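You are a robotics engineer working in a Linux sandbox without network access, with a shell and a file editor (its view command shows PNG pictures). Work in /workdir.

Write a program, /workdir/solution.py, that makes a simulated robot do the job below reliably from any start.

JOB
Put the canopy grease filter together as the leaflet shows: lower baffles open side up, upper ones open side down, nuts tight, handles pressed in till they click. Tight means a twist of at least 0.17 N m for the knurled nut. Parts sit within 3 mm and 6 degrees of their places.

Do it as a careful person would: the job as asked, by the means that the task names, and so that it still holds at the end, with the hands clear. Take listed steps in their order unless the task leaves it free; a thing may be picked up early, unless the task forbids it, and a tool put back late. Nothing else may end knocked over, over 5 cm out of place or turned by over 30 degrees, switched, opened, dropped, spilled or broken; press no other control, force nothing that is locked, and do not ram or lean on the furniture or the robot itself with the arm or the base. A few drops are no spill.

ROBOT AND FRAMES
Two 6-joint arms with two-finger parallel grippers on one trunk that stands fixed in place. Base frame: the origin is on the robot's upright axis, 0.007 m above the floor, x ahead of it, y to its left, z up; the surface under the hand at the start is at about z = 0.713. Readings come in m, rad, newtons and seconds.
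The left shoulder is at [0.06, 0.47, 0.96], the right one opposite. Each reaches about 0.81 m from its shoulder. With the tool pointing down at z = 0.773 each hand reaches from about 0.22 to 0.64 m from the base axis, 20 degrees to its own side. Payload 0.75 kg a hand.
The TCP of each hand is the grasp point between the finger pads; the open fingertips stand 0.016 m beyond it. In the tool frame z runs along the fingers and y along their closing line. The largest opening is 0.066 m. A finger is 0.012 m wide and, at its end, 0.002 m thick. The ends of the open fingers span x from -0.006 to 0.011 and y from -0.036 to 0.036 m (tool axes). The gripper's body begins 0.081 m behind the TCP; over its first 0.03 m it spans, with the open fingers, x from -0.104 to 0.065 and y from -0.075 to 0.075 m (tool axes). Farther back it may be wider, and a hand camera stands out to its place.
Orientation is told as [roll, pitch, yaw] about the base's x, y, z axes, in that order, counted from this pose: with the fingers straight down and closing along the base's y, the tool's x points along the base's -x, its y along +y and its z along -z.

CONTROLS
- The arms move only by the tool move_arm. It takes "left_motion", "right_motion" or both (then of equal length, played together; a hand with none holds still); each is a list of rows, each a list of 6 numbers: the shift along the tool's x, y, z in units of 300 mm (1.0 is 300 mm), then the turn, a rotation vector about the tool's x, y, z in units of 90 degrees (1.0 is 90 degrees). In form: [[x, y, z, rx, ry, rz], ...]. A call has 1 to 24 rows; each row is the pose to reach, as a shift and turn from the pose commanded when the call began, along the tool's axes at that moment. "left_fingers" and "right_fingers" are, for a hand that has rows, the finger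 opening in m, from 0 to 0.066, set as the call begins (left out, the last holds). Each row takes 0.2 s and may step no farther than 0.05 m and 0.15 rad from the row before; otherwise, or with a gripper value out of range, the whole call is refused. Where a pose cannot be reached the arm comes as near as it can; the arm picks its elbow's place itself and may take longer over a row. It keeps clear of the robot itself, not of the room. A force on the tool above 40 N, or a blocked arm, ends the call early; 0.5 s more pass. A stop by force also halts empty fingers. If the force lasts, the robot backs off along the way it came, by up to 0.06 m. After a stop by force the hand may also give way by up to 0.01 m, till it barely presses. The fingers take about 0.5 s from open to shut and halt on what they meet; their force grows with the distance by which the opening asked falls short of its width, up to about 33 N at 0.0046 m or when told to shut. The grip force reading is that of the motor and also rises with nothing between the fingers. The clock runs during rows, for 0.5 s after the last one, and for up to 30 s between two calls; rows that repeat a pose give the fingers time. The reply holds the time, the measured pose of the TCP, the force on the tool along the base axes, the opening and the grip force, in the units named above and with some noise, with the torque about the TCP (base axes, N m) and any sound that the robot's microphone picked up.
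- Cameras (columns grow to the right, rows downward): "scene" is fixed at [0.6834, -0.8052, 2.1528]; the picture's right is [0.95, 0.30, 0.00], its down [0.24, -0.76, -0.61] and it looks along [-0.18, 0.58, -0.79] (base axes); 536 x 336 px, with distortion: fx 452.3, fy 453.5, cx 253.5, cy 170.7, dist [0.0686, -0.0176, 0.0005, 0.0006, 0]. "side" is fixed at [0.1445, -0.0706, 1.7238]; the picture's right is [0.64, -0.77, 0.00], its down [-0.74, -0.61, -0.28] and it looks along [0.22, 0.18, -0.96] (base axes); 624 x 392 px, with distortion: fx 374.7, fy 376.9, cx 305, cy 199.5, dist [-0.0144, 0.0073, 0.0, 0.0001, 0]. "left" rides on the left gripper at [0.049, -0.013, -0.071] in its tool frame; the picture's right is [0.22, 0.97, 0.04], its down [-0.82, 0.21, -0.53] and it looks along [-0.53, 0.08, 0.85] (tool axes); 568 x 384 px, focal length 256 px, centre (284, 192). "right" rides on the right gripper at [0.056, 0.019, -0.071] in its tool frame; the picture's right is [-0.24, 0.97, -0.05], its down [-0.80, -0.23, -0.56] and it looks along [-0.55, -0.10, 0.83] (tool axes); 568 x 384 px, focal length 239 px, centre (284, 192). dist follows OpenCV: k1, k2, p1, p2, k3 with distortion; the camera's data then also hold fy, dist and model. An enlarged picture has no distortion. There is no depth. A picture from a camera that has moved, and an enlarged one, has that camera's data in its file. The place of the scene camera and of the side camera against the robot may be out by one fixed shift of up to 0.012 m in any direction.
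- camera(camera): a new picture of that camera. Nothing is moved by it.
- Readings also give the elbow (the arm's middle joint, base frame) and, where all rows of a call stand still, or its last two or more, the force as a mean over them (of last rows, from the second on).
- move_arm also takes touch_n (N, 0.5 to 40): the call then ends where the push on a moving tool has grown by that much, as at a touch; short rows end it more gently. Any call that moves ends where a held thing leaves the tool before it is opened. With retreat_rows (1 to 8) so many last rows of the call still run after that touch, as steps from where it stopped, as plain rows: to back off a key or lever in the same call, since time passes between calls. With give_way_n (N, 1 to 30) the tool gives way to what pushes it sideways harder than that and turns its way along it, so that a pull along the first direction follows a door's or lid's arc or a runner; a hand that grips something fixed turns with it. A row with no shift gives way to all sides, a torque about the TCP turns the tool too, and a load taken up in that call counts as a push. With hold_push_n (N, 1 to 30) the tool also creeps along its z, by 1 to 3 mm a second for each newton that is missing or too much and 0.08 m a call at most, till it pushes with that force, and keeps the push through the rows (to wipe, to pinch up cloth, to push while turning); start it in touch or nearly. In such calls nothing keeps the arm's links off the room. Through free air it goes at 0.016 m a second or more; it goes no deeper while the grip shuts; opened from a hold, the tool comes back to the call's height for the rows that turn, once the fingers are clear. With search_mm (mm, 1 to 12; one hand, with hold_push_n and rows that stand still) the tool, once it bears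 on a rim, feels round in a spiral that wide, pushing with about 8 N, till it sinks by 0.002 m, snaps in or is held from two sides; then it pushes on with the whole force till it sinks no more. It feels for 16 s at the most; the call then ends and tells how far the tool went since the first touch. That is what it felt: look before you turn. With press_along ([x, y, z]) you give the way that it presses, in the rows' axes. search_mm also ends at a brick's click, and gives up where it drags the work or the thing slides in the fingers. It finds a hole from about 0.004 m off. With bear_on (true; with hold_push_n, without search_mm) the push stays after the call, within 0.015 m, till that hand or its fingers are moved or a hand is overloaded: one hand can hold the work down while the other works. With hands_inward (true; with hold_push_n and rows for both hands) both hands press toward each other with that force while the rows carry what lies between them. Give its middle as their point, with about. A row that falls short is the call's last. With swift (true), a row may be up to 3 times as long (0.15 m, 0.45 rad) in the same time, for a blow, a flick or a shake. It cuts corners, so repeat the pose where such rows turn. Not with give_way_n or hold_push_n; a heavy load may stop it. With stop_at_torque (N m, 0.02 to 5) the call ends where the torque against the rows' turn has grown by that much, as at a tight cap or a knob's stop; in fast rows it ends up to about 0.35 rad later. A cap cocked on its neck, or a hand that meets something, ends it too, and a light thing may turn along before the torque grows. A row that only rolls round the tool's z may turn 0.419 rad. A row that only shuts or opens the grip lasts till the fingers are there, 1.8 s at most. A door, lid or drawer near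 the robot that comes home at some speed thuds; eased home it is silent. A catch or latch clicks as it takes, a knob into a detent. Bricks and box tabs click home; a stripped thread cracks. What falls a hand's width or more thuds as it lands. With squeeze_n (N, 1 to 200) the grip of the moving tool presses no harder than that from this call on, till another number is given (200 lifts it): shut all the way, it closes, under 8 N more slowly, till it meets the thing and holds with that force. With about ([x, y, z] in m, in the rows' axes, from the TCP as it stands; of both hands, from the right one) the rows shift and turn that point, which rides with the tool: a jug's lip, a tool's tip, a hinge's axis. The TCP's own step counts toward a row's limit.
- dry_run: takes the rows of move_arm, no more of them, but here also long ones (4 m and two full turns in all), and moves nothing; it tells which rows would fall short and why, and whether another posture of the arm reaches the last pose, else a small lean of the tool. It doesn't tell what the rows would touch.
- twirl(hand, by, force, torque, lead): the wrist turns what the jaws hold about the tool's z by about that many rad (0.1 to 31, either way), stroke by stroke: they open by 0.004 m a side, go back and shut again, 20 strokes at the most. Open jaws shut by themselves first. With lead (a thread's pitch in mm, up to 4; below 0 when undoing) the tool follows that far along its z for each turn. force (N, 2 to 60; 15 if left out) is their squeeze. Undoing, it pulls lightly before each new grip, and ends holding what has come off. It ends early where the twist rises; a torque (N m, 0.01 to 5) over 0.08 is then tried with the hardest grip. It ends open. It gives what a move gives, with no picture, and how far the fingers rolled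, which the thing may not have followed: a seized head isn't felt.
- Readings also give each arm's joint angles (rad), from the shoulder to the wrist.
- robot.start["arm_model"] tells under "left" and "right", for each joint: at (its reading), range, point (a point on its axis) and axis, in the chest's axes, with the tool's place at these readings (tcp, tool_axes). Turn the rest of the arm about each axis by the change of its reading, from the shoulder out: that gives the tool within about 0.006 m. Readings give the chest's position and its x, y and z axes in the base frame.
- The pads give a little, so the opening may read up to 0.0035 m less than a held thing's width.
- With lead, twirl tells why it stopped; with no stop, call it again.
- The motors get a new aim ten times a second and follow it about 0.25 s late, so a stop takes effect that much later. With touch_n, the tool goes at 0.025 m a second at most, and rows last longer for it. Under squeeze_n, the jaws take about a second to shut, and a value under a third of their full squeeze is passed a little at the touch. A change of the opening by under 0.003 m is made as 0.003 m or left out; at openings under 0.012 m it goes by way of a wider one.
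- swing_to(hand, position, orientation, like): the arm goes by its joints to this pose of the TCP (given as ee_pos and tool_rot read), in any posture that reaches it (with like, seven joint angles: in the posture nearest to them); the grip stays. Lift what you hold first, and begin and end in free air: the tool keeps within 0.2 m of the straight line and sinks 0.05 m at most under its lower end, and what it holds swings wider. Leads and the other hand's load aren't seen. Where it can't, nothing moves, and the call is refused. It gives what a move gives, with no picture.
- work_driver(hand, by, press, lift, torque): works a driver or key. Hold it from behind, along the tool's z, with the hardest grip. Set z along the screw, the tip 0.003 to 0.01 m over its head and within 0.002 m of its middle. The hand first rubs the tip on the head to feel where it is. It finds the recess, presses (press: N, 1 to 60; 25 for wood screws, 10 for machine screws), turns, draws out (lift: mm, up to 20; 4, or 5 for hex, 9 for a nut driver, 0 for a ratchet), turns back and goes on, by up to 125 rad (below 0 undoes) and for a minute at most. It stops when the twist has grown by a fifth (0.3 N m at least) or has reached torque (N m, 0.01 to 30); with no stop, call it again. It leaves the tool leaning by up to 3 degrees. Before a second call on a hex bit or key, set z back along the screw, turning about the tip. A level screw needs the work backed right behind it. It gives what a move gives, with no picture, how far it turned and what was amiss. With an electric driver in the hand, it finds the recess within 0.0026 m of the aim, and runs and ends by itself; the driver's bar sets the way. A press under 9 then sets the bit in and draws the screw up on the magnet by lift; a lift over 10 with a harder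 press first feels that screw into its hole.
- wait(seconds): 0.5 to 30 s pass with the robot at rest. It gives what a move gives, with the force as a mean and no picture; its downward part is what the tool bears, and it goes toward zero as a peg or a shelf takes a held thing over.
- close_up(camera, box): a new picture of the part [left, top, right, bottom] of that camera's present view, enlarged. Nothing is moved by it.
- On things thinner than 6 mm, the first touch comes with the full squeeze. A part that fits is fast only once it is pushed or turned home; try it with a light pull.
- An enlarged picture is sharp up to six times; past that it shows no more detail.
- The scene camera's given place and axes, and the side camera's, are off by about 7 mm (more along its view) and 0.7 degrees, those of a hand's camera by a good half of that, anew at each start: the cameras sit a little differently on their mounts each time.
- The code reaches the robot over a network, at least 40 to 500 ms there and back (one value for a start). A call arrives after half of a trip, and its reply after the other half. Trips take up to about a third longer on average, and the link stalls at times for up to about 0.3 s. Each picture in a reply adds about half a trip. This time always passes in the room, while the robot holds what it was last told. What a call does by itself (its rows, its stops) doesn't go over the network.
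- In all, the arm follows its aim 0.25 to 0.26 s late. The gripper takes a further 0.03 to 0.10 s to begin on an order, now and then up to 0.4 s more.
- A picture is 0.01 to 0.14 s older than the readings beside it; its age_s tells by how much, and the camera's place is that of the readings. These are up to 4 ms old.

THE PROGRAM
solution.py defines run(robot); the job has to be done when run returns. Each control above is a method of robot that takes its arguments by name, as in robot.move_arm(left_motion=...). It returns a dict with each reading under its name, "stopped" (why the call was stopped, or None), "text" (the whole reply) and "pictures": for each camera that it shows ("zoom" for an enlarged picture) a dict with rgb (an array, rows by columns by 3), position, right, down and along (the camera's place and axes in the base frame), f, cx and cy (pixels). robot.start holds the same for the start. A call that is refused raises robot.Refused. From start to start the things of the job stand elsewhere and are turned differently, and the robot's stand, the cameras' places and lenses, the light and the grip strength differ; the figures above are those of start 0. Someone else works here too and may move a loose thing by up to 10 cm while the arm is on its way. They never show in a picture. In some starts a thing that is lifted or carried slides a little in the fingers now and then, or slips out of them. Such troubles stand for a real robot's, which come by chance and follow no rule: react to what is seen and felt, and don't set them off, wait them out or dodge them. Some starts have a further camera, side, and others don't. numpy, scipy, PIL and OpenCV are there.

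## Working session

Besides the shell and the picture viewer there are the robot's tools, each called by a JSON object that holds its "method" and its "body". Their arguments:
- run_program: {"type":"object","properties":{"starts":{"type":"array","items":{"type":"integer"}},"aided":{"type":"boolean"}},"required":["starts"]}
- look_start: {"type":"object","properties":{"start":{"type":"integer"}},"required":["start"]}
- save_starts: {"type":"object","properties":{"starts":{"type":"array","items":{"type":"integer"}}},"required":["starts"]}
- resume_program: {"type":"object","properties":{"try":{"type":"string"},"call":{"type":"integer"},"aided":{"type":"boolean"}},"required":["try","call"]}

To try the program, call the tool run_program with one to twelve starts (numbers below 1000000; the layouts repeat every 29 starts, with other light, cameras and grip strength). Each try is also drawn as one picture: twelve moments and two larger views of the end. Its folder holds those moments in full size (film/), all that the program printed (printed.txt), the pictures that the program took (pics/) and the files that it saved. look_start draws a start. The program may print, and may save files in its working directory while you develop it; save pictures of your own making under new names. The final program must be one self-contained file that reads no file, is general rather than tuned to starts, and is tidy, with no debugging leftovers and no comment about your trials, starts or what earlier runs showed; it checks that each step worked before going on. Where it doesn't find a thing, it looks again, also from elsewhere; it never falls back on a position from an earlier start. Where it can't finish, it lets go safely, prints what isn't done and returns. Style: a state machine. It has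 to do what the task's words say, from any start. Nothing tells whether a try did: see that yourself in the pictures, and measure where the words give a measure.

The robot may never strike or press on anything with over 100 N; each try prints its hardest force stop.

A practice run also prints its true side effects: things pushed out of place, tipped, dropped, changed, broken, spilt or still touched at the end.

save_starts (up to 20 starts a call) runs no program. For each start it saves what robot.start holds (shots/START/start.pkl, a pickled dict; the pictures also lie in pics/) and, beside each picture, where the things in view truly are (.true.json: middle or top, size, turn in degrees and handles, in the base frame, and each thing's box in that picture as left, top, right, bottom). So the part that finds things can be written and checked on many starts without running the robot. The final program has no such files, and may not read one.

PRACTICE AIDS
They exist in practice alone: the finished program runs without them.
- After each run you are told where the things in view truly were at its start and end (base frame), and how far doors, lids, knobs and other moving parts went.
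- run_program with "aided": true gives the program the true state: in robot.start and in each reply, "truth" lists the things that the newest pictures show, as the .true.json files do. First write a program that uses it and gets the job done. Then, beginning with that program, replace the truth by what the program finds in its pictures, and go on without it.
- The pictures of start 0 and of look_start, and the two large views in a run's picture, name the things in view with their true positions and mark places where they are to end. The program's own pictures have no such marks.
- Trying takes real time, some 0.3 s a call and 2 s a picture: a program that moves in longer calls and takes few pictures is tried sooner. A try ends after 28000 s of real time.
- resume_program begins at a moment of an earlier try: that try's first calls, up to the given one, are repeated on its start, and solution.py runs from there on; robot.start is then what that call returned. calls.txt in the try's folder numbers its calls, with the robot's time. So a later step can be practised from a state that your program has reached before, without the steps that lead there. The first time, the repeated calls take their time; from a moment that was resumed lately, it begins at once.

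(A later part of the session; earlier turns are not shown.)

```bash
cd /workdir && cat src/55_table.py src/70_survey.py
```

```text
WORK_LOW, WORK_HIGH, ROUGH_LEVEL = np.array([0.15, -0.47]), np.array([0.8, 0.72]), 0.72
KIT = {"comb": 2, "block": 1, "handle": 2, "strip": 2, "baffle": 9, "nut": 4}
LEAST_LIKENESS = {"comb": 0.5, "block": 0.5, "handle": 0.45, "strip": 0.58, "baffle": 0.6, "nut": 0.64}
STANCES = {"baffle": [np.eye(4), UPSIDE_DOWN],
           "handle": [pose([0, 0, 10 * MM]), pose([0, 0, 5 * MM], rot_x(np.pi / 2)),
                      pose([0, 0, 11 * MM], rot_x(np.pi / 2))]}


def fallen_stances(kind):
    """The ways in which a part may lie on other things."""
    length = 2 * SHAPES[kind].high[0] / MM
    return [resting(kind, roll * DEG, np.arctan2(rise, length), low * MM)
            for roll in (0, 30, -30, 60, -60, 90, -90, 150, -150, 180) for low in range(0, 50, 7)
            for rise in (0, 7, 14, 22, 30, 40, 52, 66) if low + rise / 2 < 50]


class Table:
    """What lies where: the frame, the loose parts, and the fitted parts with their seats in the frame."""

    def __init__(self, frame):
        self.frame, self.level, self.parts, self.fitted = frame, frame.pose[2, 3], [], {}
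        self.wall = pose([0, 0.59, 0])
        self.leaflet = pose([0.58, 0.2, 0], rot_z(-np.pi / 2))
        self.area = None

    @property
    def assembly(self):
        return [self.frame, *self.fitted]

    @property
    def bodies(self):
        return self.assembly + self.parts

    def of_kind(self, kind):
        return [part for part in self.parts if part.kind == kind]

    def missing(self, kind):
        return KIT[kind] - sum(body.kind == kind for body in self.bodies)

    def set_frame(self, place):
        self.frame.pose = pose([*place[:2, 3], self.level], rot_z(heading(place)))
        for part, seat in self.fitted.items():
            part.pose = self.frame.pose @ seat

    def beside_frame(self, points):
        """How far points lie beside the frame, seen from above; below zero over it."""
        return (np.abs(apply(inv(self.frame.pose), points)) - self.frame.shape.high)[..., :2].max(-1)

    def way_round(self, start, end):
        """The corners by which to go round the frame instead of over it."""
        corners = apply(self.frame.pose, np.array([(-1, -1, 0), (1, -1, 0), (1, 1, 0), (-1, 1, 0)]) * (self.frame.shape.high + 0.025))
        ways = [list(way) for count in range(4) for way in itertools.permutations(corners, count)]

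        def cost(way):
            points = np.linspace([start, *way], [*way, end], 30)
            risk = 1 + 8 * (self.beside_frame(points) < 0.012).mean(0)
            return (risk * norm((points[-1] - points[0])[:, :2])).sum()

        return min(ways, key=cost)

    def overlaps(self, body, least=6 * MM):
        return any(min(other.distance(body.core).min(), 1 if other is self.frame else body.distance(other.core).min())
                   < (MM if "handle" in (body.kind, other.kind) else least)
                   for other in self.bodies if other is not body)

    def lies_flat(self, part):
        return abs(part.corners[:, 2].min() - self.level) < 2 * MM and np.abs(part.pose[2, :3]).max() > 0.9995

    def near(self, body):
        """The bodies that may hide some of this one."""
        return [other for other in self.bodies if other is not body and other.distance(body.core).min() < 45 * MM]

    def try_out(self, views, body, loosely):
        """Fits a body that may lie there to the best views of it; tells how like it they look."""
        best, axes = best_views(views, body), body.pose[:3, :3]
        if not best:
            return 0
        doubt = spread(3, [10, 5, 5], axes) if loosely else spread([3, 3, 0.6], [0.2, 0.2, 2])
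        fit([tinted(view, body.kind) for view in best], [body], [Unknown(body, doubt, body.middle)], self.near(body), (3, 2, 1.2), 6.0)
        return likeness(best, body, self.near(body))

    def lying(self, kind, evidence, views):
        """Parts of a kind that may lie as they were laid out, and how like them the views look."""
        bodies = [Body(kind, place) for stance in STANCES.get(kind, [np.eye(4)])
                  for _, place in evidence.matches(Body(kind, raised(stance, self.level)), 3 * self.missing(kind) + 8)]
        return [(self.try_out(views, body, kind == "handle"), body, 6 * MM) for body in bodies if not self.overlaps(body)]

    def fallen(self, kind, evidence, views):
        """The same for parts that may lie anyhow."""
        matches = [match for stance in fallen_stances(kind) for match in evidence.matches(Body(kind, raised(stance, self.level)), 2)]
        bodies = []
        for _, place in sorted(matches, key=lambda match: -match[0]):
            body = Body(kind, place)
            if len(bodies) < 24 and sum(norm(body.middle - other.middle) < 10 * MM for other in bodies) < 8:
                bodies.append(body)
        return [(self.try_out(views, body, True) - 0.03, body, MM) for body in bodies]

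    def find(self, views, low, high, anyhow=False):
        """Adds the parts still missing that the views show between these corners."""
        @functools.cache
        def evidence(tint):
            shown = [tinted(view, tint) for view in views]
            return Evidence([unexplained(view, self.bodies) for view in shown] if anyhow and not tint else shown, low, high, self.level)

        for kind in filter(self.missing, KIT):
            edges = evidence(kind if kind == "handle" else None)
            found = self.lying(kind, edges, views) + (self.fallen(kind, edges, views) if anyhow else [])
            out, missing = [], self.missing(kind)  #dev
            for share, body, least in sorted(found, key=lambda item: -item[0]):
                if not self.overlaps(body, least): out.append('%.2f' % share)  #dev
                if share > LEAST_LIKENESS[kind] and self.missing(kind) and not self.overlaps(body, least):
                    self.parts.append(body)
                    if anyhow: print('found', kind, (body.middle - self.level * UP) / MM, round(heading(body.pose) / DEG), body.pose[2, :3])  #dev
            print(kind, *out[:missing], '|', *out[missing:missing + 1])  #dev

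    def confirm(self, part, views):
        """Refines where a part lies; tells whether it is there at all."""
        before, others = part.pose, self.near(part)
        doubt = spread([2.5, 2.5, 0.6], [0.3, 0.3, 1.5]) if self.lies_flat(part) else spread([2, 2, 1], [2, 1, 2], part.pose[:3, :3])
        locate([tinted(view, part.kind) for view in views], [part], Unknown(part, doubt, part.middle), others, 500)
        share = likeness(views, part, others)
        if len(views) == 1 or share < .6: print('confirm', part.kind, round(share, 2), step_between(before, part.pose) / SC)  #dev
        if share < 0.45:
            part.pose = before
        return share >= 0.45

    def follow_frame(self, views):
        """Finds the frame anew, if the views show it."""
        best = best_views(views, self.frame, 4)
        if not best or coverage(best, self.frame.skin).mean() < 0.7:
            return
        results, places = [], [self.frame.pose]
        for place in places:
            self.set_frame(place)
            share, _ = locate(best, self.assembly, Unknown(self.assembly, spread([6, 6, 0.5], [0.1, 0.1, 3])), self.parts)
            results.append((share, self.frame.pose))
            if share < 0.45 and len(places) == 1:
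                matches = Evidence(views, WORK_LOW, WORK_HIGH, self.level).matches(Body("frame", pose(self.level * UP)), 4)
                places += [place for _, place in matches]
        share, place = max(results, key=lambda result: result[0])
        print('follow', round(share, 2), step_between(places[0], place) / SC)  #dev
        self.set_frame(place if share > 0.4 else places[0])

    def update(self, views, low, high):
        """Drops the parts that the views no longer show at their places, and seeks all that are missing."""
        self.follow_frame(views)
        for part in list(self.parts):
            if coverage(views, part.core).min() > 0.6 and not self.confirm(part, best_views(views, part)):
                self.parts.remove(part)
        self.find(views, low, high, anyhow=True)

    def check_face(self, views, baffle):
        """Corrects which way up a baffle lies; tells whether the views show that."""
        reliefs = [relief(view, baffle, self.near(baffle)) for view in best_views(views, baffle, 10)]
        reliefs = [value for value in reliefs if value is not None]
        if reliefs and (np.quantile(reliefs, 0.25) > 0.09) != baffle.upright:
            print('flip', baffle.middle, np.array(reliefs))  #dev
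            baffle.pose = baffle.pose @ UPSIDE_DOWN
            doubt = spread([6, 1, 0.5], [0.2, 0.2, 0.5], baffle.pose[:3, :3])
            locate(best_views(views, baffle), [baffle], Unknown(baffle, doubt), self.near(baffle))
        return bool(reliefs)

    def find_bounds(self, views):
        """Finds the foot of the wall on the left and that of the leaflet behind the parts."""
        corners = np.concatenate([body.corners for body in self.bodies])
        line = Body("line", pose(self.level * UP), Shape([box((-205, 205), (0, 0.3), (0, 0.3))], spacing=4 * MM))

        def foot(low, high, way, play):
            for _, place in Evidence(views, low, high, self.level).matches(line, 40):
                turned = wrap(heading(place) - way, np.pi)
                place = pose(place[:3, 3], rot_z(way + turned))
                x, y, _ = apply(inv(place), corners).T
                if abs(turned) < play and -0.12 < y[np.abs(x) < 0.17].max(initial=-1) < 6 * MM:
                    yield place

        x, y, _ = self.frame.pose[:3, 3]
        self.wall = next(foot((0.15, corners[:, 1].max() - 0.05), (0.9, 0.9), 0, 0.35), pose([0, corners[:, 1].max(), 0]))
        across = heading(self.wall) - np.pi / 2
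        self.leaflet = next((place for place in foot((x + 0.12, -0.15), (0.9, 0.6), across, 0.07) if abs(place[1, 3] - y) < 0.13),
                            pose([corners[np.abs(corners[:, 1] - y) < 0.17, 0].max(), y, 0], rot_z(across)))
        corners = np.r_[corners, apply(self.leaflet, [(-0.35, -0.005, 0), (0.35, -0.005, 0)])]
        self.area = cv2.convexHull(np.float32(corners[:, :2]))[:, 0]
        print("bounds", [(v[:2, 3], round(heading(v) / DEG)) for v in (self.wall, self.leaflet)])  #dev

    def room(self, points):
        """How far points stay from the wall, the leaning leaflet and the robot's own base plate."""
        wall = -apply(inv(self.wall), points)[..., 1]
        local = apply(inv(self.leaflet), points)
        leaflet = np.maximum(np.abs(local[..., 0]) - 0.22, 0.6 * (points[..., 2] - self.level) - 0.8 * local[..., 1])
        plate = np.maximum(points[..., 0] - 0.175, points[..., 2] - 0.86)
        return np.minimum(np.minimum(wall, leaflet), plate)

    def distance(self, points, ignore=()):
        """How far points stay from the room and all things in it, up to 25 mm."""
        result = np.minimum(self.room(points), 25 * MM)
        x, y, z = np.moveaxis(points, -1, 0)
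        for body in self.bodies:
            if body not in ignore:
                low, high = body.corners.min(0) - 25 * MM, body.corners.max(0) + 25 * MM
                near = (z < high[2]) & (y > low[1]) & (y < high[1]) & (x > low[0]) & (x < high[0])
                if near.any():
                    result[near] = np.minimum(result[near], body.distance(points[near]))
        return result

    def clearance(self, places, opening, ignore=()):
        """How much room a hand has at each of these poses; it needs more, the farther from its fingertips."""
        points = carried(places, HULL + opening * HULL_OPENING)
        above_table = np.where(HULL_OPENING[:, 1] == 0, points[..., 2] - self.level, 1)
        return (np.minimum(self.distance(points, ignore), above_table) - 0.04 * (TIP[2] - HULL[:, 2])).min(-1)

    def free_spots(self, part, up, count=40000):
        """Poses at which the part, with this direction of it upright, would lie clear of all else; and by how much."""
        cell, low = 2 * MM, self.area.min(0) - 0.2
        free = np.zeros(((np.ptp(self.area, axis=0) + 0.4) / cell).astype(int)[::-1], np.uint8)
        cv2.fillConvexPoly(free, np.int32((self.area - low) / cell), 1)
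        for body in self.bodies:
            if body is not part and body not in part.riders:
                cv2.fillConvexPoly(free, cv2.convexHull(np.int32((body.corners[:, :2] - low) / cell)), 0)
        lying = Body(part.kind, resting(part.kind, np.arctan2(up[1], up[2])))
        spots = np.c_[RANDOM.uniform(self.area.min(0), self.area.max(0), (count, 2)), np.full(count, self.level)]
        places = pose(spots, rot_z(RANDOM.uniform(-np.pi, np.pi, count)))
        distances = cv2.distanceTransform(free, cv2.DIST_L2, 3) * cell
        for points in (lying.corners, lying.skin):
            column, row = np.moveaxis((carried(places, points)[..., :2] - low) / cell, -1, 0).astype(int)
            room = distances[row, column].min(1)
            places, room = places[room > 5 * MM], room[room > 5 * MM]
        return places @ lying.pose, room


# ---------------------------------------------------------------------------
# Looking round with the hand cameras.
# ---------------------------------------------------------------------------

def grid(low, high, level, spacing):
    x, y = np.meshgrid(*[np.arange(a + spacing / 2, b, spacing) for a, b in zip(low, high)])
    return np.c_[x.ravel(), y.ravel(), np.full(x.size, level)]


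class Surveyor:
    def __init__(self, robot):
        self.robot = robot
        self.left, self.right = self.arms = Arm(robot, "left"), Arm(robot, "right")
        self.table = Table(Body("frame", pose([0.4, 0.1, ROUGH_LEVEL])))
        self.views = []
        DEV['bodies'] = lambda: self.table.bodies  #dev

    def park(self, arm):
        place = pose(arm.shoulder + [0.26, 0, 0.04], DOWN)
        if norm(step_between(arm.pose, place)[:3]) > 0.03:
            arm.move(*self.route(arm, place))

    def route(self, arm, place):
        """Poses that lead up, over everything and down to this one, with the load kept low."""
        table, load = self.table, [arm.load, *arm.load.riders] if arm.load else []
        skin = np.concatenate([[TIP], *(apply(inv(arm.pose), part.skin) for part in load)])
        highest = max(body.corners[:, 2].max() for body in table.bodies if body not in load)
        options = []
        for attempt in range(-3 if load else 0, 40):
            height = highest + 15 * MM + 11 * MM * min(attempt, 0)
            start, end = (raised(p, max(0, height - apply(p, skin)[:, 2].min())) for p in (arm.pose, place))
            middle = arm.forward(np.array(arm.path([start, end])[len(arm.path([start])):]))
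            detour = RANDOM.normal(size=3) * (0.02 + 0.002 * attempt)
            via = [shifted(middle[len(middle) * k // 3], [*detour[:2], abs(detour[2]) / 2]) for k in (1, 2) if attempt > 0]
            if load and arm.load.kind == "nut" and table.fitted and attempt <= 0:
                corners = table.way_round(start[:3, 3], end[:3, 3])
                via = [pose([*corner[:2], start[2, 3]], middle[len(middle) * (k + 1) // (len(corners) + 1), :3, :3])
                       for k, corner in enumerate(corners)]
            places = arm.forward(np.array(arm.path([start, *via, end], 0.015)[len(arm.path([start], 0.015)) - 1:]))
            points = carried(places, skin)
            room = np.minimum(table.distance(points, load), points[..., 2] - table.level).min(1)
            room = np.minimum(room, table.clearance(places, arm.opening, load))
            options.append((room.min(), [start, *via, end, place]))
            if room.min() > (13 * MM if attempt < 0 else min(10 * MM, room[0] - MM, room[-1] - MM)):
                return options[-1][1]
        print('route', round(max(o[0] for o in options) / MM), room[[0, -1]] / MM)  #dev
        return max(options, key=lambda option: option[0])[1]

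    def look_at(self, points, weights=1.0, arms=None, roll=None, lean=None, heights=(0.11, 0.22)):
        """Takes a picture from the safe pose that shows the points best."""
        options, count = [], 900
        for arm in arms or self.arms:
            places = np.tile(np.eye(4), (count, 1, 1))
            spots = RANDOM.choice(points, count, p=None if np.isscalar(weights) else weights / weights.sum())
            places[:, :3, 3] = spots + RANDOM.uniform(-0.17, 0.17, (count, 3))
            places[:, 2, 3] = self.table.level + RANDOM.uniform(*heights, count)
            rolls = RANDOM.uniform(-2.8, 2.8, count) if roll is None else RANDOM.normal(roll, 0.15, count)
            scatter = RANDOM.normal(size=(count, 3)) * [0.22, 0.22, 0]
            outward = np.angle((places[:, :3, 3] - arm.shoulder) @ [1, 1j, 0])
            places[:, :3, :3] = (Rotation.from_rotvec(np.outer(outward, UP))
                                 * Rotation.from_rotvec(scatter + (0 if lean is None else lean))
                                 * Rotation.from_rotvec(np.outer(rolls, UP))).as_matrix() @ DOWN
            safe = arm.leeway(places) > 0.1
            safe[safe] = self.table.room(carried(places[safe], HULL + WIDE_OPEN * HULL_OPENING)).min(1) > 0.03
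            if not safe.any():
                continue
            places, cameras = places[safe], places[safe] @ arm.mount
            seen = arm.lens.shows(arm.lens.project(apply(arm.told_mount, carried(np.linalg.inv(cameras), points))), 10)
            worth = (seen * weights * sharpness(cameras[:, None], arm.lens.focal, points)).sum(1)
            worth *= 1 - 0.05 * np.abs(arm.inverse(places) - arm.joints).max(1) - 0.6 * (lean is not None) * norm(scatter[safe])
            options.append((worth.max(), arm, places[worth.argmax()]))
        if not options:
            raise Trouble("no hand can see that place")
        _, arm, place = max(options, key=lambda option: option[0])
        self.travel(arm, place, fingers=WIDE_OPEN)
        return arm.look()

    def travel(self, arm, place, **options):
        self.park(self.right if arm is self.left else self.left)
        arm.move(*self.route(arm, place), rest=1, **options)

    def find_frame(self):
        """Finds the frame roughly, in the scene camera's picture or else in a hand camera's."""
        for arm in self.arms[::-1]:
            self.park(arm)
        frame, scene = self.table.frame, View(self.robot.start["pictures"]["scene"])
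        for attempt in range(10):
            spot = frame.pose[:3, 3] + RANDOM.normal(size=3) * [0.03, 0.1, 0] * (attempt > 0)
            if attempt % 3:
                view = self.look_at(grid(spot[:2] - 0.15, spot[:2] + 0.15, ROUGH_LEVEL, 0.06), heights=(0.18, 0.26))
            else:
                zoom = norm(spot - scene.pose[:3, 3]) / scene.focal / (1.7 * MM)
                view = close_up(self.robot, "scene", scene.size, scene.project(spot), max(zoom, 1))
            for _, place in Evidence([view], WORK_LOW, WORK_HIGH, ROUGH_LEVEL).matches(Body("frame", pose(ROUGH_LEVEL * UP)), 4):
                body = Body("frame", place)
                share, count = locate([view], [body], Unknown(body, spread(12, [2, 2, 3])))
                print("frame", attempt, round(share, 2), count)  #dev
                if share > 0.52 and count > 200:
                    frame.pose = pose(view.on_level(view.project(body.pose[:3, 3]), ROUGH_LEVEL),
                                      rot_z(wrap(heading(body.pose), np.pi)))
                    return
        raise Trouble("the frame is not in sight")

    def calibrate(self):
        """Finds each camera's mount and each arm's joint offsets from views of the frame."""
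        frame, views = self.table.frame, []
        calibration = Calibration(self.arms, frame)
        rim = np.array([(x, y, 20) for x in (-90, 90) for y in (-130, -45, 45, 130)]) * MM
        postures = [(0, 0, 0), (-1, 0.3, -0.1), (-1.8, -0.2, -0.3), (-0.4, -0.3, -0.4), (0.8, 0.3, -0.3), (1.8, -0.2, 0)]
        for arm in self.arms:
            mounted, good = False, 0
            for roll, *lean in postures * 3:
                view = self.look_at(apply(frame.pose, rim), arms=[arm], roll=roll, lean=np.r_[lean, 0], heights=(0.11, 0.17))
                if not mounted:
                    mounted = arm.find_mount()
                    view.free = arm.unmasked(view, arm.opening)
                if mounted and calibration.take_in(view):
                    views.append(view)
                    good += 1
                    if good == len(postures):
                        break
            if good < 4:
                raise Trouble(f"the {arm.name} hand's camera could not be calibrated")
        calibration = Calibration(self.arms, frame)
        for view in views:
            calibration.take_in(view)
        for view in views:
            view.pose = view.arm.forward(view.readings + view.arm.offsets) @ view.arm.mount
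        self.table.level, self.views = frame.pose[2, 3], views
        print('offsets', self.left.offsets / DEG, self.right.offsets / DEG, frame.pose[:3, 3] / MM)  #dev

    def sweep(self, views, points, arms, most, times=1):
        """Adds views till the points have been seen well, or no more of them can be."""
        for _ in range(most):
            cover = coverage(views, points)
            if (cover < times).mean() < 0.03:
                break
            views.append(self.look_at(points, np.exp(-1.5 * cover), arms))

    def check_faces(self, views):
        """Makes sure which way up the loose baffles lie, from more views if that doesn't tally with the leaflet."""
        table = self.table
        for attempt in range(4):
            unsure = [baffle for baffle in table.of_kind("baffle") if not table.check_face(views, baffle)]
            if attempt == 3 or sum(body.kind == "baffle" and body.upright for body in table.bodies) == len(STEPS[0].seats):
                return
            views += [self.look_at(baffle.core) for baffle in unsure or table.of_kind("baffle")]

    def survey(self):
        """Looks over the table till the whole kit is found."""
        table = self.table
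        points = grid(WORK_LOW + 0.04, WORK_HIGH - [0.08, 0.04], table.level, 0.035)
        self.sweep(self.views, points[points[:, 1] < 0], [self.right], 7)
        self.sweep(self.views, points[points[:, 1] > 0], [self.left], 7)
        for attempt in range(6):
            table.find(self.views, WORK_LOW, WORK_HIGH, anyhow=attempt > 2)
            if not any(map(table.missing, KIT)):
                break
            self.sweep(self.views, points[table.room(points) > 0], self.arms, 4, 2 + attempt)
        table.find_bounds(self.views)
        self.check_faces(self.views)
```

```bash
cd /workdir && cat src/60_arm.py src/75_plan.py
```

```text
# ---------------------------------------------------------------------------
# The arms. Poses are those of the true tool: the joint readings corrected by
# offsets that are found from pictures at the start.
# ---------------------------------------------------------------------------

UPPER_ARM, ELBOW_SET, FOREARM, HAND = np.hypot(0.3, 0.06), np.arctan2(0.06, 0.3), 0.3, 0.1997
FLANGE = np.array([[0, 0, 1.0], [0, 1, 0], [-1, 0, 0]])
DOWN = np.diag([-1.0, 1.0, -1.0])
TIP = np.array([3.5, 0, 16]) * MM
JOINT_LOW = np.array([-2.0, -1.2, 0.36, -2.0, 0.15, -2.98])
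JOINT_HIGH = np.array([2.0, 1.23, 2.9, 2.0, 2.15, 2.98])
WIDE_OPEN = 66 * MM


class Trouble(Exception):
    """A step did not work; the state machine decides how to go on."""


def hand_points():
    """Points on the surface of the shut hand, and for each the way it goes as the fingers open."""
    points = []
    for z in (16, 13, 9, 4, -2, -9, -17, -26, -37, -50, -65):
        x0, x1, inner, outer = (np.interp(-z, -np.array(FINGER)[:, 0], column) for column in np.array(FINGER).T[1:])
        section = [(x, outer) for x in np.linspace(x0, x1, 3 if z > 5 else 5)] + [(x0, inner), (x1, inner)] * (z < 10)
        points += [(x, side * y, z, side) for x, y in section for side in SIDES]
    points += [(x, y, -81, 0) for x in (-45, -20, 5, 30) for y in (-75, -50, 50, 75)]
    points += [(x, y, z, 0) for y in (-25, 0, 25) for x, z in ((-60, -81), (-82, -83), (-104, -85), (-125, -135))]
    points += [(x, y, z, 0) for y in (-35, 0, 35) for x, z in ((40, -72), (68, -60), (75, -90))]
    points += [(x, side * y, z, 0) for side in SIDES for x in (-45, 32) for y, z in ((75, -111), (50, -215))]
    points = np.array(points)
    return points[:, :3] * MM, np.outer(points[:, 3], [0, 0.5, 0])


HULL, HULL_OPENING = hand_points()


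class Arm:
    def __init__(self, robot, name):
        self.robot, self.name = robot, name
        self.shoulder = np.array([0.06, 0.47 if name == "left" else -0.47, 0.96])
        self.offsets, self.sounds = np.zeros(6), []
        self.load = self.grasp = None
        self.read(robot.start)
        self.rebase()
        self.lens = View(robot.start["pictures"][name])
        self.lens.pose = self.told_mount = self.mount = inv(self.pose) @ self.lens.pose
        self.masks = {}

    def forward(self, joints):
        waist, shoulder, elbow, a, b, c = np.transpose(joints)
        rotation = rot_z(waist) @ rot_y(shoulder + elbow - np.pi / 2)
        wrist = (self.shoulder + UPPER_ARM * (rot_z(waist) @ rot_y(shoulder + ELBOW_SET))[..., 2]
                 + FOREARM * rotation[..., 0])
        rotation = rotation @ rot_x(a) @ rot_y(b) @ rot_x(c) @ FLANGE
        return pose(wrist + HAND * rotation[..., 2], rotation)

    def inverse(self, places):
        """Joint angles for one pose or many; beyond reach the arm is stretched toward it."""
        wrist = places[..., :3, 3] - HAND * places[..., :3, 2] - self.shoulder
        waist = np.arctan2(wrist[..., 1], wrist[..., 0])
        span = np.clip(norm(wrist), 0.05, UPPER_ARM + FOREARM - 1e-9)
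        shoulder = (np.arctan2(norm(wrist[..., :2]), wrist[..., 2]) - ELBOW_SET
                    - np.arccos((UPPER_ARM ** 2 + span ** 2 - FOREARM ** 2) / (2 * UPPER_ARM * span)))
        elbow = ELBOW_SET + np.arccos((span ** 2 - UPPER_ARM ** 2 - FOREARM ** 2) / (2 * UPPER_ARM * FOREARM))
        m = (rot_z(waist) @ rot_y(shoulder + elbow - np.pi / 2)).swapaxes(-1, -2) @ places[..., :3, :3] @ FLANGE.T
        return np.stack([waist, shoulder, elbow, np.arctan2(m[..., 1, 0], -m[..., 2, 0]),
                         np.arccos(np.clip(m[..., 0, 0], -1, 1)), np.arctan2(m[..., 0, 1], m[..., 0, 2])], -1)

    def leeway(self, places):
        """How far (rad) the joint nearest to its limit stays from it; below zero out of reach."""
        joints = self.inverse(places)
        return np.minimum(joints - JOINT_LOW, JOINT_HIGH - joints).min(-1)

    def jacobian(self, joints):
        here = self.forward(joints)
        return np.array([step_between(here, self.forward(joints + 1e-4 * axis)) for axis in np.eye(6)]).T / 1e-4

    def read(self, reply):
        rotation = Rotation.from_euler("xyz", reply[self.name + "_tool_rot"]).as_matrix() @ DOWN
        self.note(pose(reply[self.name + "_ee_pos"], rotation))
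        self.opening = reply[self.name + "_grip_width"]
        self.push, self.twist = reply[self.name + "_ft_force"][2], reply[self.name + "_wrist_torque"][2]
        self.sounds += [str(reply["heard"])] if reply.get("heard") else []
        self.reply = reply  #dev

    def note(self, told):
        self.readings = self.inverse(told)
        if self.load:
            self.load.move_to(self.pose @ inv(self.grasp))

    @property
    def joints(self):
        return self.readings + self.offsets

    @property
    def pose(self):
        return self.forward(self.joints)

    @property
    def tip(self):
        return apply(self.pose, TIP)

    def line(self, start, end, pace):
        """Joint angles row by row: the tool goes straight, turns as its joints allow, and keeps a load level."""
        first, last = self.forward(start), self.forward(end)
        points = apply(inv(self.grasp), self.load.shape.corners) if self.load else [TIP]
        count = int(norm(apply(last, points) - apply(first, points)).max() / pace) + 1
        for _ in range(3):
            share = np.linspace(0, 1, count + 1)[:, None]
            even = start + share * (end - start)
            rotations = self.forward(even)[:, :3, :3]
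            if self.load:
                up = unit(first[2, :3] + share * (last[2, :3] - first[2, :3]))
                rotations = turn(cross((rotations @ up[..., None])[..., 0], UP)) @ rotations
            path = self.inverse(pose(first[:3, 3] + share * (last[:3, 3] - first[:3, 3]), rotations))
            path = np.clip(even + wrap(path - even), np.minimum(JOINT_LOW, start), np.maximum(JOINT_HIGH, start))
            steepest = norm(turn_vector(rotations[1:] @ rotations[:-1].swapaxes(1, 2))).max() / 0.13
            if steepest < 1:
                break
            count = int(count * steepest) + 1
        return list(path[1:])

    def path(self, targets, pace=0.04):
        path = [self.sought + self.offsets]
        for target in targets:
            path += self.line(path[-1], np.clip(self.inverse(target), JOINT_LOW, JOINT_HIGH), pace)
        return path

    def slack(self, joints):
        """How far each joint sags, and how far to either side of that friction holds it."""
        reach = norm((self.forward(joints)[:3, 3] - self.shoulder)[:2])
        return np.array([[0, 64 * reach - 16, 0, 0, 0, 0], [2.5, 3 + 33 * reach, 5, 2.5, 2.5, 3]]) / 1000

    def aim(self, joints):
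        """The pose to command so that the joints come to rest at these angles."""
        sag, play = self.slack(joints)
        return self.forward(joints - self.offsets - sag + self.trend * play)

    def rebase(self):
        """Takes note that the commanded pose is the measured one, as it is after a stop."""
        sag, play = self.slack(self.joints)
        self.sought, self.trend = self.readings, np.clip(sag / play, -1, 1)

    def send(self, steps, **options):
        """Makes one call; tells whether the torque ended it."""
        rows = (np.array(steps) / np.repeat([0.3, np.pi / 2], 3)).tolist()
        reply = self.robot.move_arm(**{self.name + "_motion": rows}, **options)
        self.read(reply)
        if reply["stopped"]:
            self.rebase()
            if "left the tool" in reply["stopped"]:
                self.load = None
            if "torque grew" not in reply["stopped"]:
                raise Trouble(f"the {self.name} arm {reply['stopped']}")
        return bool(reply["stopped"])

    def move(self, *targets, pace=0.04, rest=0, fingers=None, **options):
        """Goes through the poses in straight lines, by so many metres a row."""
        path = self.path(targets, pace)
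        path += path[-1:] * rest
        aims = [self.aim(path[0])]
        for before, joints in zip(path, path[1:]):
            self.trend = np.clip(self.trend + (joints - before) / 0.0015, -1, 1)
            step = step_between(aims[-1], self.aim(joints))
            count = int(max(norm(step[:3]) / 0.049, norm(step[3:]) / 0.148)) + 1
            aims += [stepped(aims[-1], step * (k + 1) / count) for k in range(count)]
        if fingers is not None:
            options[self.name + "_fingers"] = float(np.clip(fingers, 0, WIDE_OPEN))
        for k in range(0, len(aims) - 1, 24):
            self.send([step_between(np.eye(4), inv(aims[k]) @ aim) for aim in aims[k + 1:k + 25]], **options)
        self.sought = path[-1] - self.offsets

    def roll(self, angle, pace=0.4, **options):
        """Turns the tool about its own axis, by so many rad a row; tells whether the torque ended that."""
        calls = int(abs(angle) / pace / 24) + 1
        step = angle / calls * np.eye(6)[5]
        for _ in range(calls):
            self.sought = self.sought + step
            if self.send(np.linspace(0, step, int(abs(step[5]) / pace) + 2)[1:], **options):
                return True
        return False

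    def rise(self, height, way=UP, **options):
        target = shifted(self.pose, height * way)
        self.move(target, pace=0.01, rest=1, **options)
        self.settle(target, (8, 5), tries=3)

    def miss(self, target, points):
        """By how much the worst of some points of the tool is off: sideways, and in height."""
        error = apply(self.pose, points) - apply(target, points)
        return np.array([norm(error[:, :2]).max(), abs(error[:, 2].mean())])

    def settle(self, target, within, points=(TIP,), tries=8):
        """Corrects till the points are within so many mm of their places, sideways and in height."""
        for attempt in range(tries):
            DEV['settle'] = (attempt, self.miss(target, points) / MM)  #dev
            if (self.miss(target, points) < np.multiply(within, MM) * (1 + 0.1 * attempt)).all():
                return True
            self.sought = self.sought + (0.6 if attempt else 0.85) * (self.readings - self.sought)
            self.move(target, rest=1)
        return False

    def unmasked(self, view, opening):
        """The pixels of one of this hand's views that the fingers leave free."""
        key = (round(opening / MM), view.focal, *view.centre, self.mount.round(3).tobytes())
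        if key not in self.masks:
            grid = np.stack(np.meshgrid(*[np.arange(1.5, n, 4) for n in view.size]), -1)
            rays = np.c_[((grid - view.centre) / view.focal).reshape(-1, 2), np.ones(grid.size // 2)]
            hidden = finger_shape(opening, FINGER).hides(apply(self.mount, 0.3 * rays), self.mount[:3, 3])
            hidden = cv2.resize(np.float32(hidden.reshape(grid.shape[:2])), tuple(view.size))
            self.masks = dict([*self.masks.items()][-10:])
            self.masks[key] = cv2.erode(np.uint8(hidden < 0.2), np.ones((5, 5), np.uint8))
        return self.masks[key]

    def look(self, point=None, zoom=1.0):
        """A new picture from this hand's camera, enlarged round a point."""
        middle = self.lens.size / 2 if point is None else self.lens.project(
            apply(self.told_mount @ inv(self.pose @ self.mount), point))
        view = close_up(self.robot, self.name, self.lens.size, middle, zoom)
        self.note(view.pose @ inv(self.told_mount))
        view.pose, view.free = self.pose @ self.mount, self.unmasked(view, self.opening)
        view.arm, view.readings = self, self.readings
        return view

    def find_mount(self):
        """Finds where the camera sits from its picture of the open fingers; tells whether that worked."""
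        views = [self.look(), self.look(self.tip, 2.0)]
        fingers = [Body("fingers", np.eye(4), finger_shape(self.opening, FINGER[:2]))]
        for view in views:
            view.pose, view.free = self.told_mount, np.ones_like(view.free)
        share, _ = locate(views, fingers, Unknown(views, spread(6, 0.35)), tries=6000, keep=3)
        if share < 0.66:
            print(self.name, "mount", share)  #dev
            return False
        self.mount = views[0].pose
        self.lens.free = self.unmasked(self.lens, WIDE_OPEN)
        return True


def close_up(robot, camera, size, middle, zoom):
    half = size / zoom / 2
    middle = np.clip(middle, half, size - half)
    corners = [int(round(x)) for x in (*(middle - half), *(middle + half))]
    return View(robot.close_up(camera=camera, box=corners)["pictures"]["zoom"])


class Calibration:
    """Kalman filter over the frame's pose, both arms' joint offsets and their cameras' mounts."""

    def __init__(self, arms, frame):
        self.arms, self.frame = arms, frame
        joints = np.diag((np.array([0.7, 0.7, 0.7, 2.5, 1.5, 3.0]) * DEG) ** 2)
        self.covariance = block_diag(spread([15, 15, 10], [0.02, 0.02, 2]), *[joints, spread(0.3, 0.3)] * 2)

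    def take_in(self, view):
        """Learns from one hand camera's view of the frame, if that shows it well."""
        arm = view.arm
        tool = arm.forward(view.readings + arm.offsets)
        view.pose = tool @ arm.mount
        first = 6 + 12 * self.arms.index(arm)
        slopes = np.zeros((6, 30))
        slopes[:, :6] = -lever(tool[:3, 3] - self.frame.pose[:3, 3])
        slopes[:, first:first + 6] = arm.jacobian(view.readings + arm.offsets)
        slopes[:, first + 6:first + 12] = np.kron(np.eye(2), tool[:3, :3]) @ lever(-TIP)
        unknown = Unknown(view, slopes @ self.covariance @ slopes.T + spread(0.6, 0.2), tool[:3, 3])
        share, count = locate([view], [self.frame], unknown)
        if share < .65: print(arm.name, "cal", round(share, 2), count, unknown.total / SC)  #dev
        if share < 0.55 or count < 200:
            return False
        gain = self.covariance @ slopes.T @ np.linalg.inv(unknown.prior)
        self.covariance = self.covariance - gain @ (unknown.prior - unknown.covariance) @ gain.T
        steps = (gain @ unknown.total).reshape(5, 6)
        self.frame.pose = stepped(self.frame.pose, steps[0])
        for arm, offsets, mount in zip(self.arms, steps[1::2], steps[2::2]):
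            arm.offsets = arm.offsets + offsets
            arm.mount = stepped(pose(TIP), mount) @ pose(-TIP) @ arm.mount
        return True


# ---------------------------------------------------------------------------
# Choosing grasps. A grasp is the pose of the tool in the axes of the part.
# ---------------------------------------------------------------------------

# For each kind, in mm: where along it the fingertips may go, and how far below its top.
GRIPS = {"baffle": ((0, -10, 10, -22, 22), (10, 5)), "comb": ((0,), (10, 6)), "strip": ((0, -10, 10, -20, 20), (7,)),
         "nut": ((0,), (9,)), "handle": ((0,), (10,)), "block": ((0, -15, 15), (8,))}
PITCHES = (0, -10, 10, -20, 20, -28, 28, -35, 35, -41, 41, -45, 45, -48)
ROLLS = (0, -8, 8, -15, 15, -21, 21)


def face_up(part):
    """The axis of a part that is nearest to upright."""
    if part.kind == "nut" and abs(part.pose[2, 2]) < 0.7:
        return np.eye(3)[1]
    return np.round(levelled(part.pose[:3, :3])[2])


def width_in(part, grasp):
    """How far apart the fingers stay in this grasp."""
    if part.kind == "handle":
        return 10 * MM
    return (part.shape.high - part.shape.low)[np.abs(grasp[:3, 1]).argmax()]


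def grasps_for(part):
    """Grasps from above across the part's width, and what each costs."""
    offsets, depths = GRIPS[part.kind]
    up = face_up(part)
    disc = part.kind == "nut" and up[2] != 0
    yaws = np.arange(0, 360, 15 if disc else 180)
    offset, depth, *angles = np.array(list(itertools.product(offsets, depths, yaws, PITCHES, ROLLS))).T
    yaw, pitch, roll = np.array(angles) * DEG
    cost = (offset / 15) ** 2 + 0.1 * (max(depths) - depth) + 2 * pitch ** 2 + 40 * roll ** 2
    axes = np.c_[[1, 0, 0], cross(up, np.eye(3)[0]), up]
    low, high = part.shape.bulk[0]
    _, width, height = np.abs((high - low) @ axes) / MM
    slant, skew = np.abs(np.sin([pitch, roll]))
    depth = np.minimum(depth + width / 2 * skew, height - 1 - 5 * slant - (width / 2 + 2) * skew)
    tips = np.c_[offset, 0 * offset, height / 2 - depth] * MM
    grasps = pose((low + high) / 2, axes) @ pose(tips, rot_z(yaw) @ rot_x(roll) @ rot_y(pitch) @ DOWN)
    holds = depth + 4 * slant - width / 2 * skew > 1.9
    grasps, cost = grasps[holds] @ pose(-TIP * [not disc, 1, 1]), cost[holds]
    if part.kind == "handle" and up[1] != 0:
        more = post_grasps(up)
        return np.r_[grasps, more], np.r_[cost, np.zeros(len(more))]
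    return grasps, cost


def post_grasps(up):
    """Grasps on the posts of a lying handle that lean over its bar, so that the hand can stand it up."""
    grasps = []
    for side, lean in itertools.product(SIDES, np.array([30, 33, 36, 39]) * DEG):
        along = -np.cos(lean) * up - np.sin(lean) * UP
        ahead = np.sin(lean) * up - np.cos(lean) * UP
        tip = np.array([side * PIN_X, 0, 12 - 16 * lean]) * MM - MM * up
        grasps.append(pose(tip, np.c_[ahead, cross(along, ahead), along]) @ pose(-TIP))
    return np.array(grasps)


def turned_seats(kind, seats):
    """Each seat in all the turns in which the part fits it."""
    turns = pose(rotation=rot_z(np.arange(0, 360, 45 if kind == "nut" else 180) * DEG))
    return np.concatenate([seat @ turns for seat in seats])


class Planner(Surveyor):
    def effort(self, arm, places, part, least=3 * MM, ignore=()):
        """What it costs to have the hand on a part at each of these poses; infinite where it can't be."""
        leeway = arm.leeway(places.reshape(-1, 4, 4)).reshape(places.shape[:-2])
        cost = np.where(leeway > 0.02, np.maximum(0, 1 - leeway / 0.25), np.inf)
        if least is not None and np.isfinite(cost).any():
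            width = arm.opening if arm.load else width_in(part, grasps_for(part)[0][0])
            room = self.table.clearance(places[np.isfinite(cost)], width, [*self.with_riders(part), *ignore])
            cost[np.isfinite(cost)] += np.where(room > least, 3 * np.maximum(0, 1 - room / (11 * MM)), np.inf)
        return cost

    def with_riders(self, part):
        """The part, and for the block the handles that stand in it."""
        return [part] + [handle for handle in self.table.of_kind("handle") if part.kind == "block"
                         and handle.upright and part.distance(handle.core).max() < 25 * MM]

    def piled_on(self, part):
        """The loose parts that lie on this one."""
        return [other for other in self.table.parts if other not in self.with_riders(part) and not self.table.lies_flat(other)
                and part.distance(other.core - 8 * MM * UP).min() < min(MM, part.distance(other.core + 8 * MM * UP).min() - 4 * MM)]

    def obstacle(self, part):
        """The loose part to clear away so that this one can be taken."""
        grasps = grasps_for(part)[0]
        places = (part.pose @ grasps)[np.any([arm.leeway(part.pose @ grasps) > 0.02 for arm in self.arms], 0)]

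        def room_without(other):
            ignore = self.with_riders(part) + self.with_riders(other)
            return self.table.clearance(places, width_in(part, grasps[0]), ignore).max() - 0.01 * norm(other.middle - part.middle)

        others = [other for other in self.table.parts if other not in self.with_riders(part) and len(places)]
        for other in self.piled_on(part) or sorted(others, key=room_without)[:-4:-1]:
            if not self.piled_on(other) and np.isfinite(self.best_grasp(other)[0]):
                return other
        raise Trouble(f"no hand can get at the {part.kind}")

    def can_turn(self, arm, seats):
        """Whether the hand can turn right round on nuts at each of these poses."""
        tools = pose(seats[:, None, :3, 3] + 19 * MM * UP, rot_z(np.arange(12) * np.pi / 6) @ DOWN)
        able = arm.leeway(tools.reshape(-1, 4, 4)).reshape(-1, 12).max(1) > 0.12
        able[able] = self.table.room(carried(tools[able], HULL + 0.035 * HULL_OPENING)).min((1, 2)) > 8 * MM
        return able

    def seat_efforts(self, arm, part, grasps, seats):
        """For each of the seats and each grasp, what it costs to bring the part there."""
        table = self.table
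        places = (table.frame.pose @ seats)[:, None] @ grasps
        if part.kind == "nut":
            centred = (grasps[:, 2, 2] < -np.cos(3.5 * DEG)) & (norm(carried(grasps, [TIP * UP])[:, 0, :2]) < 1.8 * MM)
            return np.where(self.can_turn(arm, table.frame.pose @ seats)[:, None] & centred, 0, np.inf)
        cost = np.full(places.shape[:2], np.inf)
        handiest = np.argsort(self.effort(arm, places, part, None), 0, "stable")[:max(2, 400 // len(grasps))]
        handiest = handiest, np.arange(len(grasps))
        cost[handiest] = self.effort(arm, places[handiest], part, MM, [b for b in table.fitted if b.kind == "strip"])
        return cost

    def best_grasp(self, part, seats=()):
        """The cost, arm and grasp to take a part with; one that doesn't reach a seat costs more."""
        grasps, cost = grasps_for(part)
        options = []
        for arm in self.arms:
            total = cost + self.effort(arm, part.pose @ grasps, part)
            usable = np.isfinite(total)
            if len(seats) and usable.any():
                total[usable] += np.minimum(self.seat_efforts(arm, part, grasps[usable], seats).min(0) + cost[usable], 7)
            options.append((total.min(), arm, grasps[total.argmin()]))
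        return min(options, key=lambda option: option[0])

    def best_spot(self, arm, seats=(), up=None):
        """Where to put the load down: close by, and so that a hand can take it on to a seat."""
        part = arm.load
        spots, room = self.table.free_spots(part, face_up(part) if up is None else up)
        cost = self.effort(arm, spots @ arm.grasp, part, None) if len(spots) else np.zeros(0)
        if not np.isfinite(cost).any():
            raise Trouble(f"there is no room to put the {part.kind} down")
        spots, room = spots[np.isfinite(cost)][:600], room[np.isfinite(cost)][:600]
        cost = self.effort(arm, spots @ arm.grasp, part) + 3 * norm(spots[:, :3, 3] - part.pose[:3, 3])
        cost += 2 * np.maximum(0, 1 - room / (18 * MM)) + 0.1 * np.abs(arm.inverse(spots @ arm.grasp) - arm.joints).max(1)
        if len(seats):
            grasps, onward = grasps_for(part)
            options = []
            for taker in self.arms:
                total = 2 * onward + self.seat_efforts(taker, part, grasps, seats).min(0)
                best = np.argsort(total)[:12]
                places = spots[:, None] @ grasps[best]
                pick = (self.effort(taker, places, part, None) + total[best]).argmin(1)
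                options.append(self.effort(taker, places[np.arange(len(spots)), pick], part) + total[best][pick])
            cost += np.minimum(np.min(options, 0), 10 + 30 * norm(spots[:, :3, 3] - self.table.frame.middle))
        if not np.isfinite(cost.min()):
            raise Trouble(f"there is no room to put the {part.kind} down")
        print('spot', len(spots), round(cost.min(), 2), spots[cost.argmin(), :2, 3])  #dev
        return spots[cost.argmin()]

    def best_pull(self, seats):
        """The arm, grasp on an upper baffle and shift that bring these studs in reach, and what is in the way."""
        table = self.table
        baffle = min((b for b in table.fitted if not b.upright), key=lambda b: norm(b.middle - table.frame.middle))
        grasps, cost = grasps_for(baffle)
        grasps, cost = grasps[cost < 0.6], cost[cost < 0.6]
        shifts = grid((-0.2, -0.25), (0.1, 0.25), 0, 0.01)
        for seat in table.frame.pose @ seats:
            shifts = shifts[np.any([self.can_turn(arm, pose(seat[:3, 3] + shifts + 0.015 * unit(seat[:3, 3] - arm.shoulder)))
                                    for arm in self.arms], 0)]
        shifts = shifts[table.room(table.frame.corners + shifts[:, None]).min(1) > 0.02]
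        if not len(shifts):
            raise Trouble("the studs can't be brought in reach")
        swept = np.linspace(0.1, 1, 10)[:, None, None] * shifts[:, None, None]
        struck = np.array([table.beside_frame(part.skin - swept).min((1, 2)) < np.minimum(8 * MM, table.beside_frame(part.skin).min())
                           for part in table.parts])
        total = np.array([self.effort(arm, pose(shifts)[:, None] @ baffle.pose @ grasps, baffle, None)
                          + self.effort(arm, baffle.pose @ grasps, baffle) + cost for arm in self.arms])
        total += (20 * norm(shifts) + 2 * struck.sum(0))[:, None]
        if not np.isfinite(total.min()):
            raise Trouble("no hand can pull the frame")
        arm, shift, grasp = np.unravel_index(total.argmin(), total.shape)
        return self.arms[arm], baffle, grasps[grasp], shifts[shift], list(itertools.compress(table.parts, struck[:, shift]))
```

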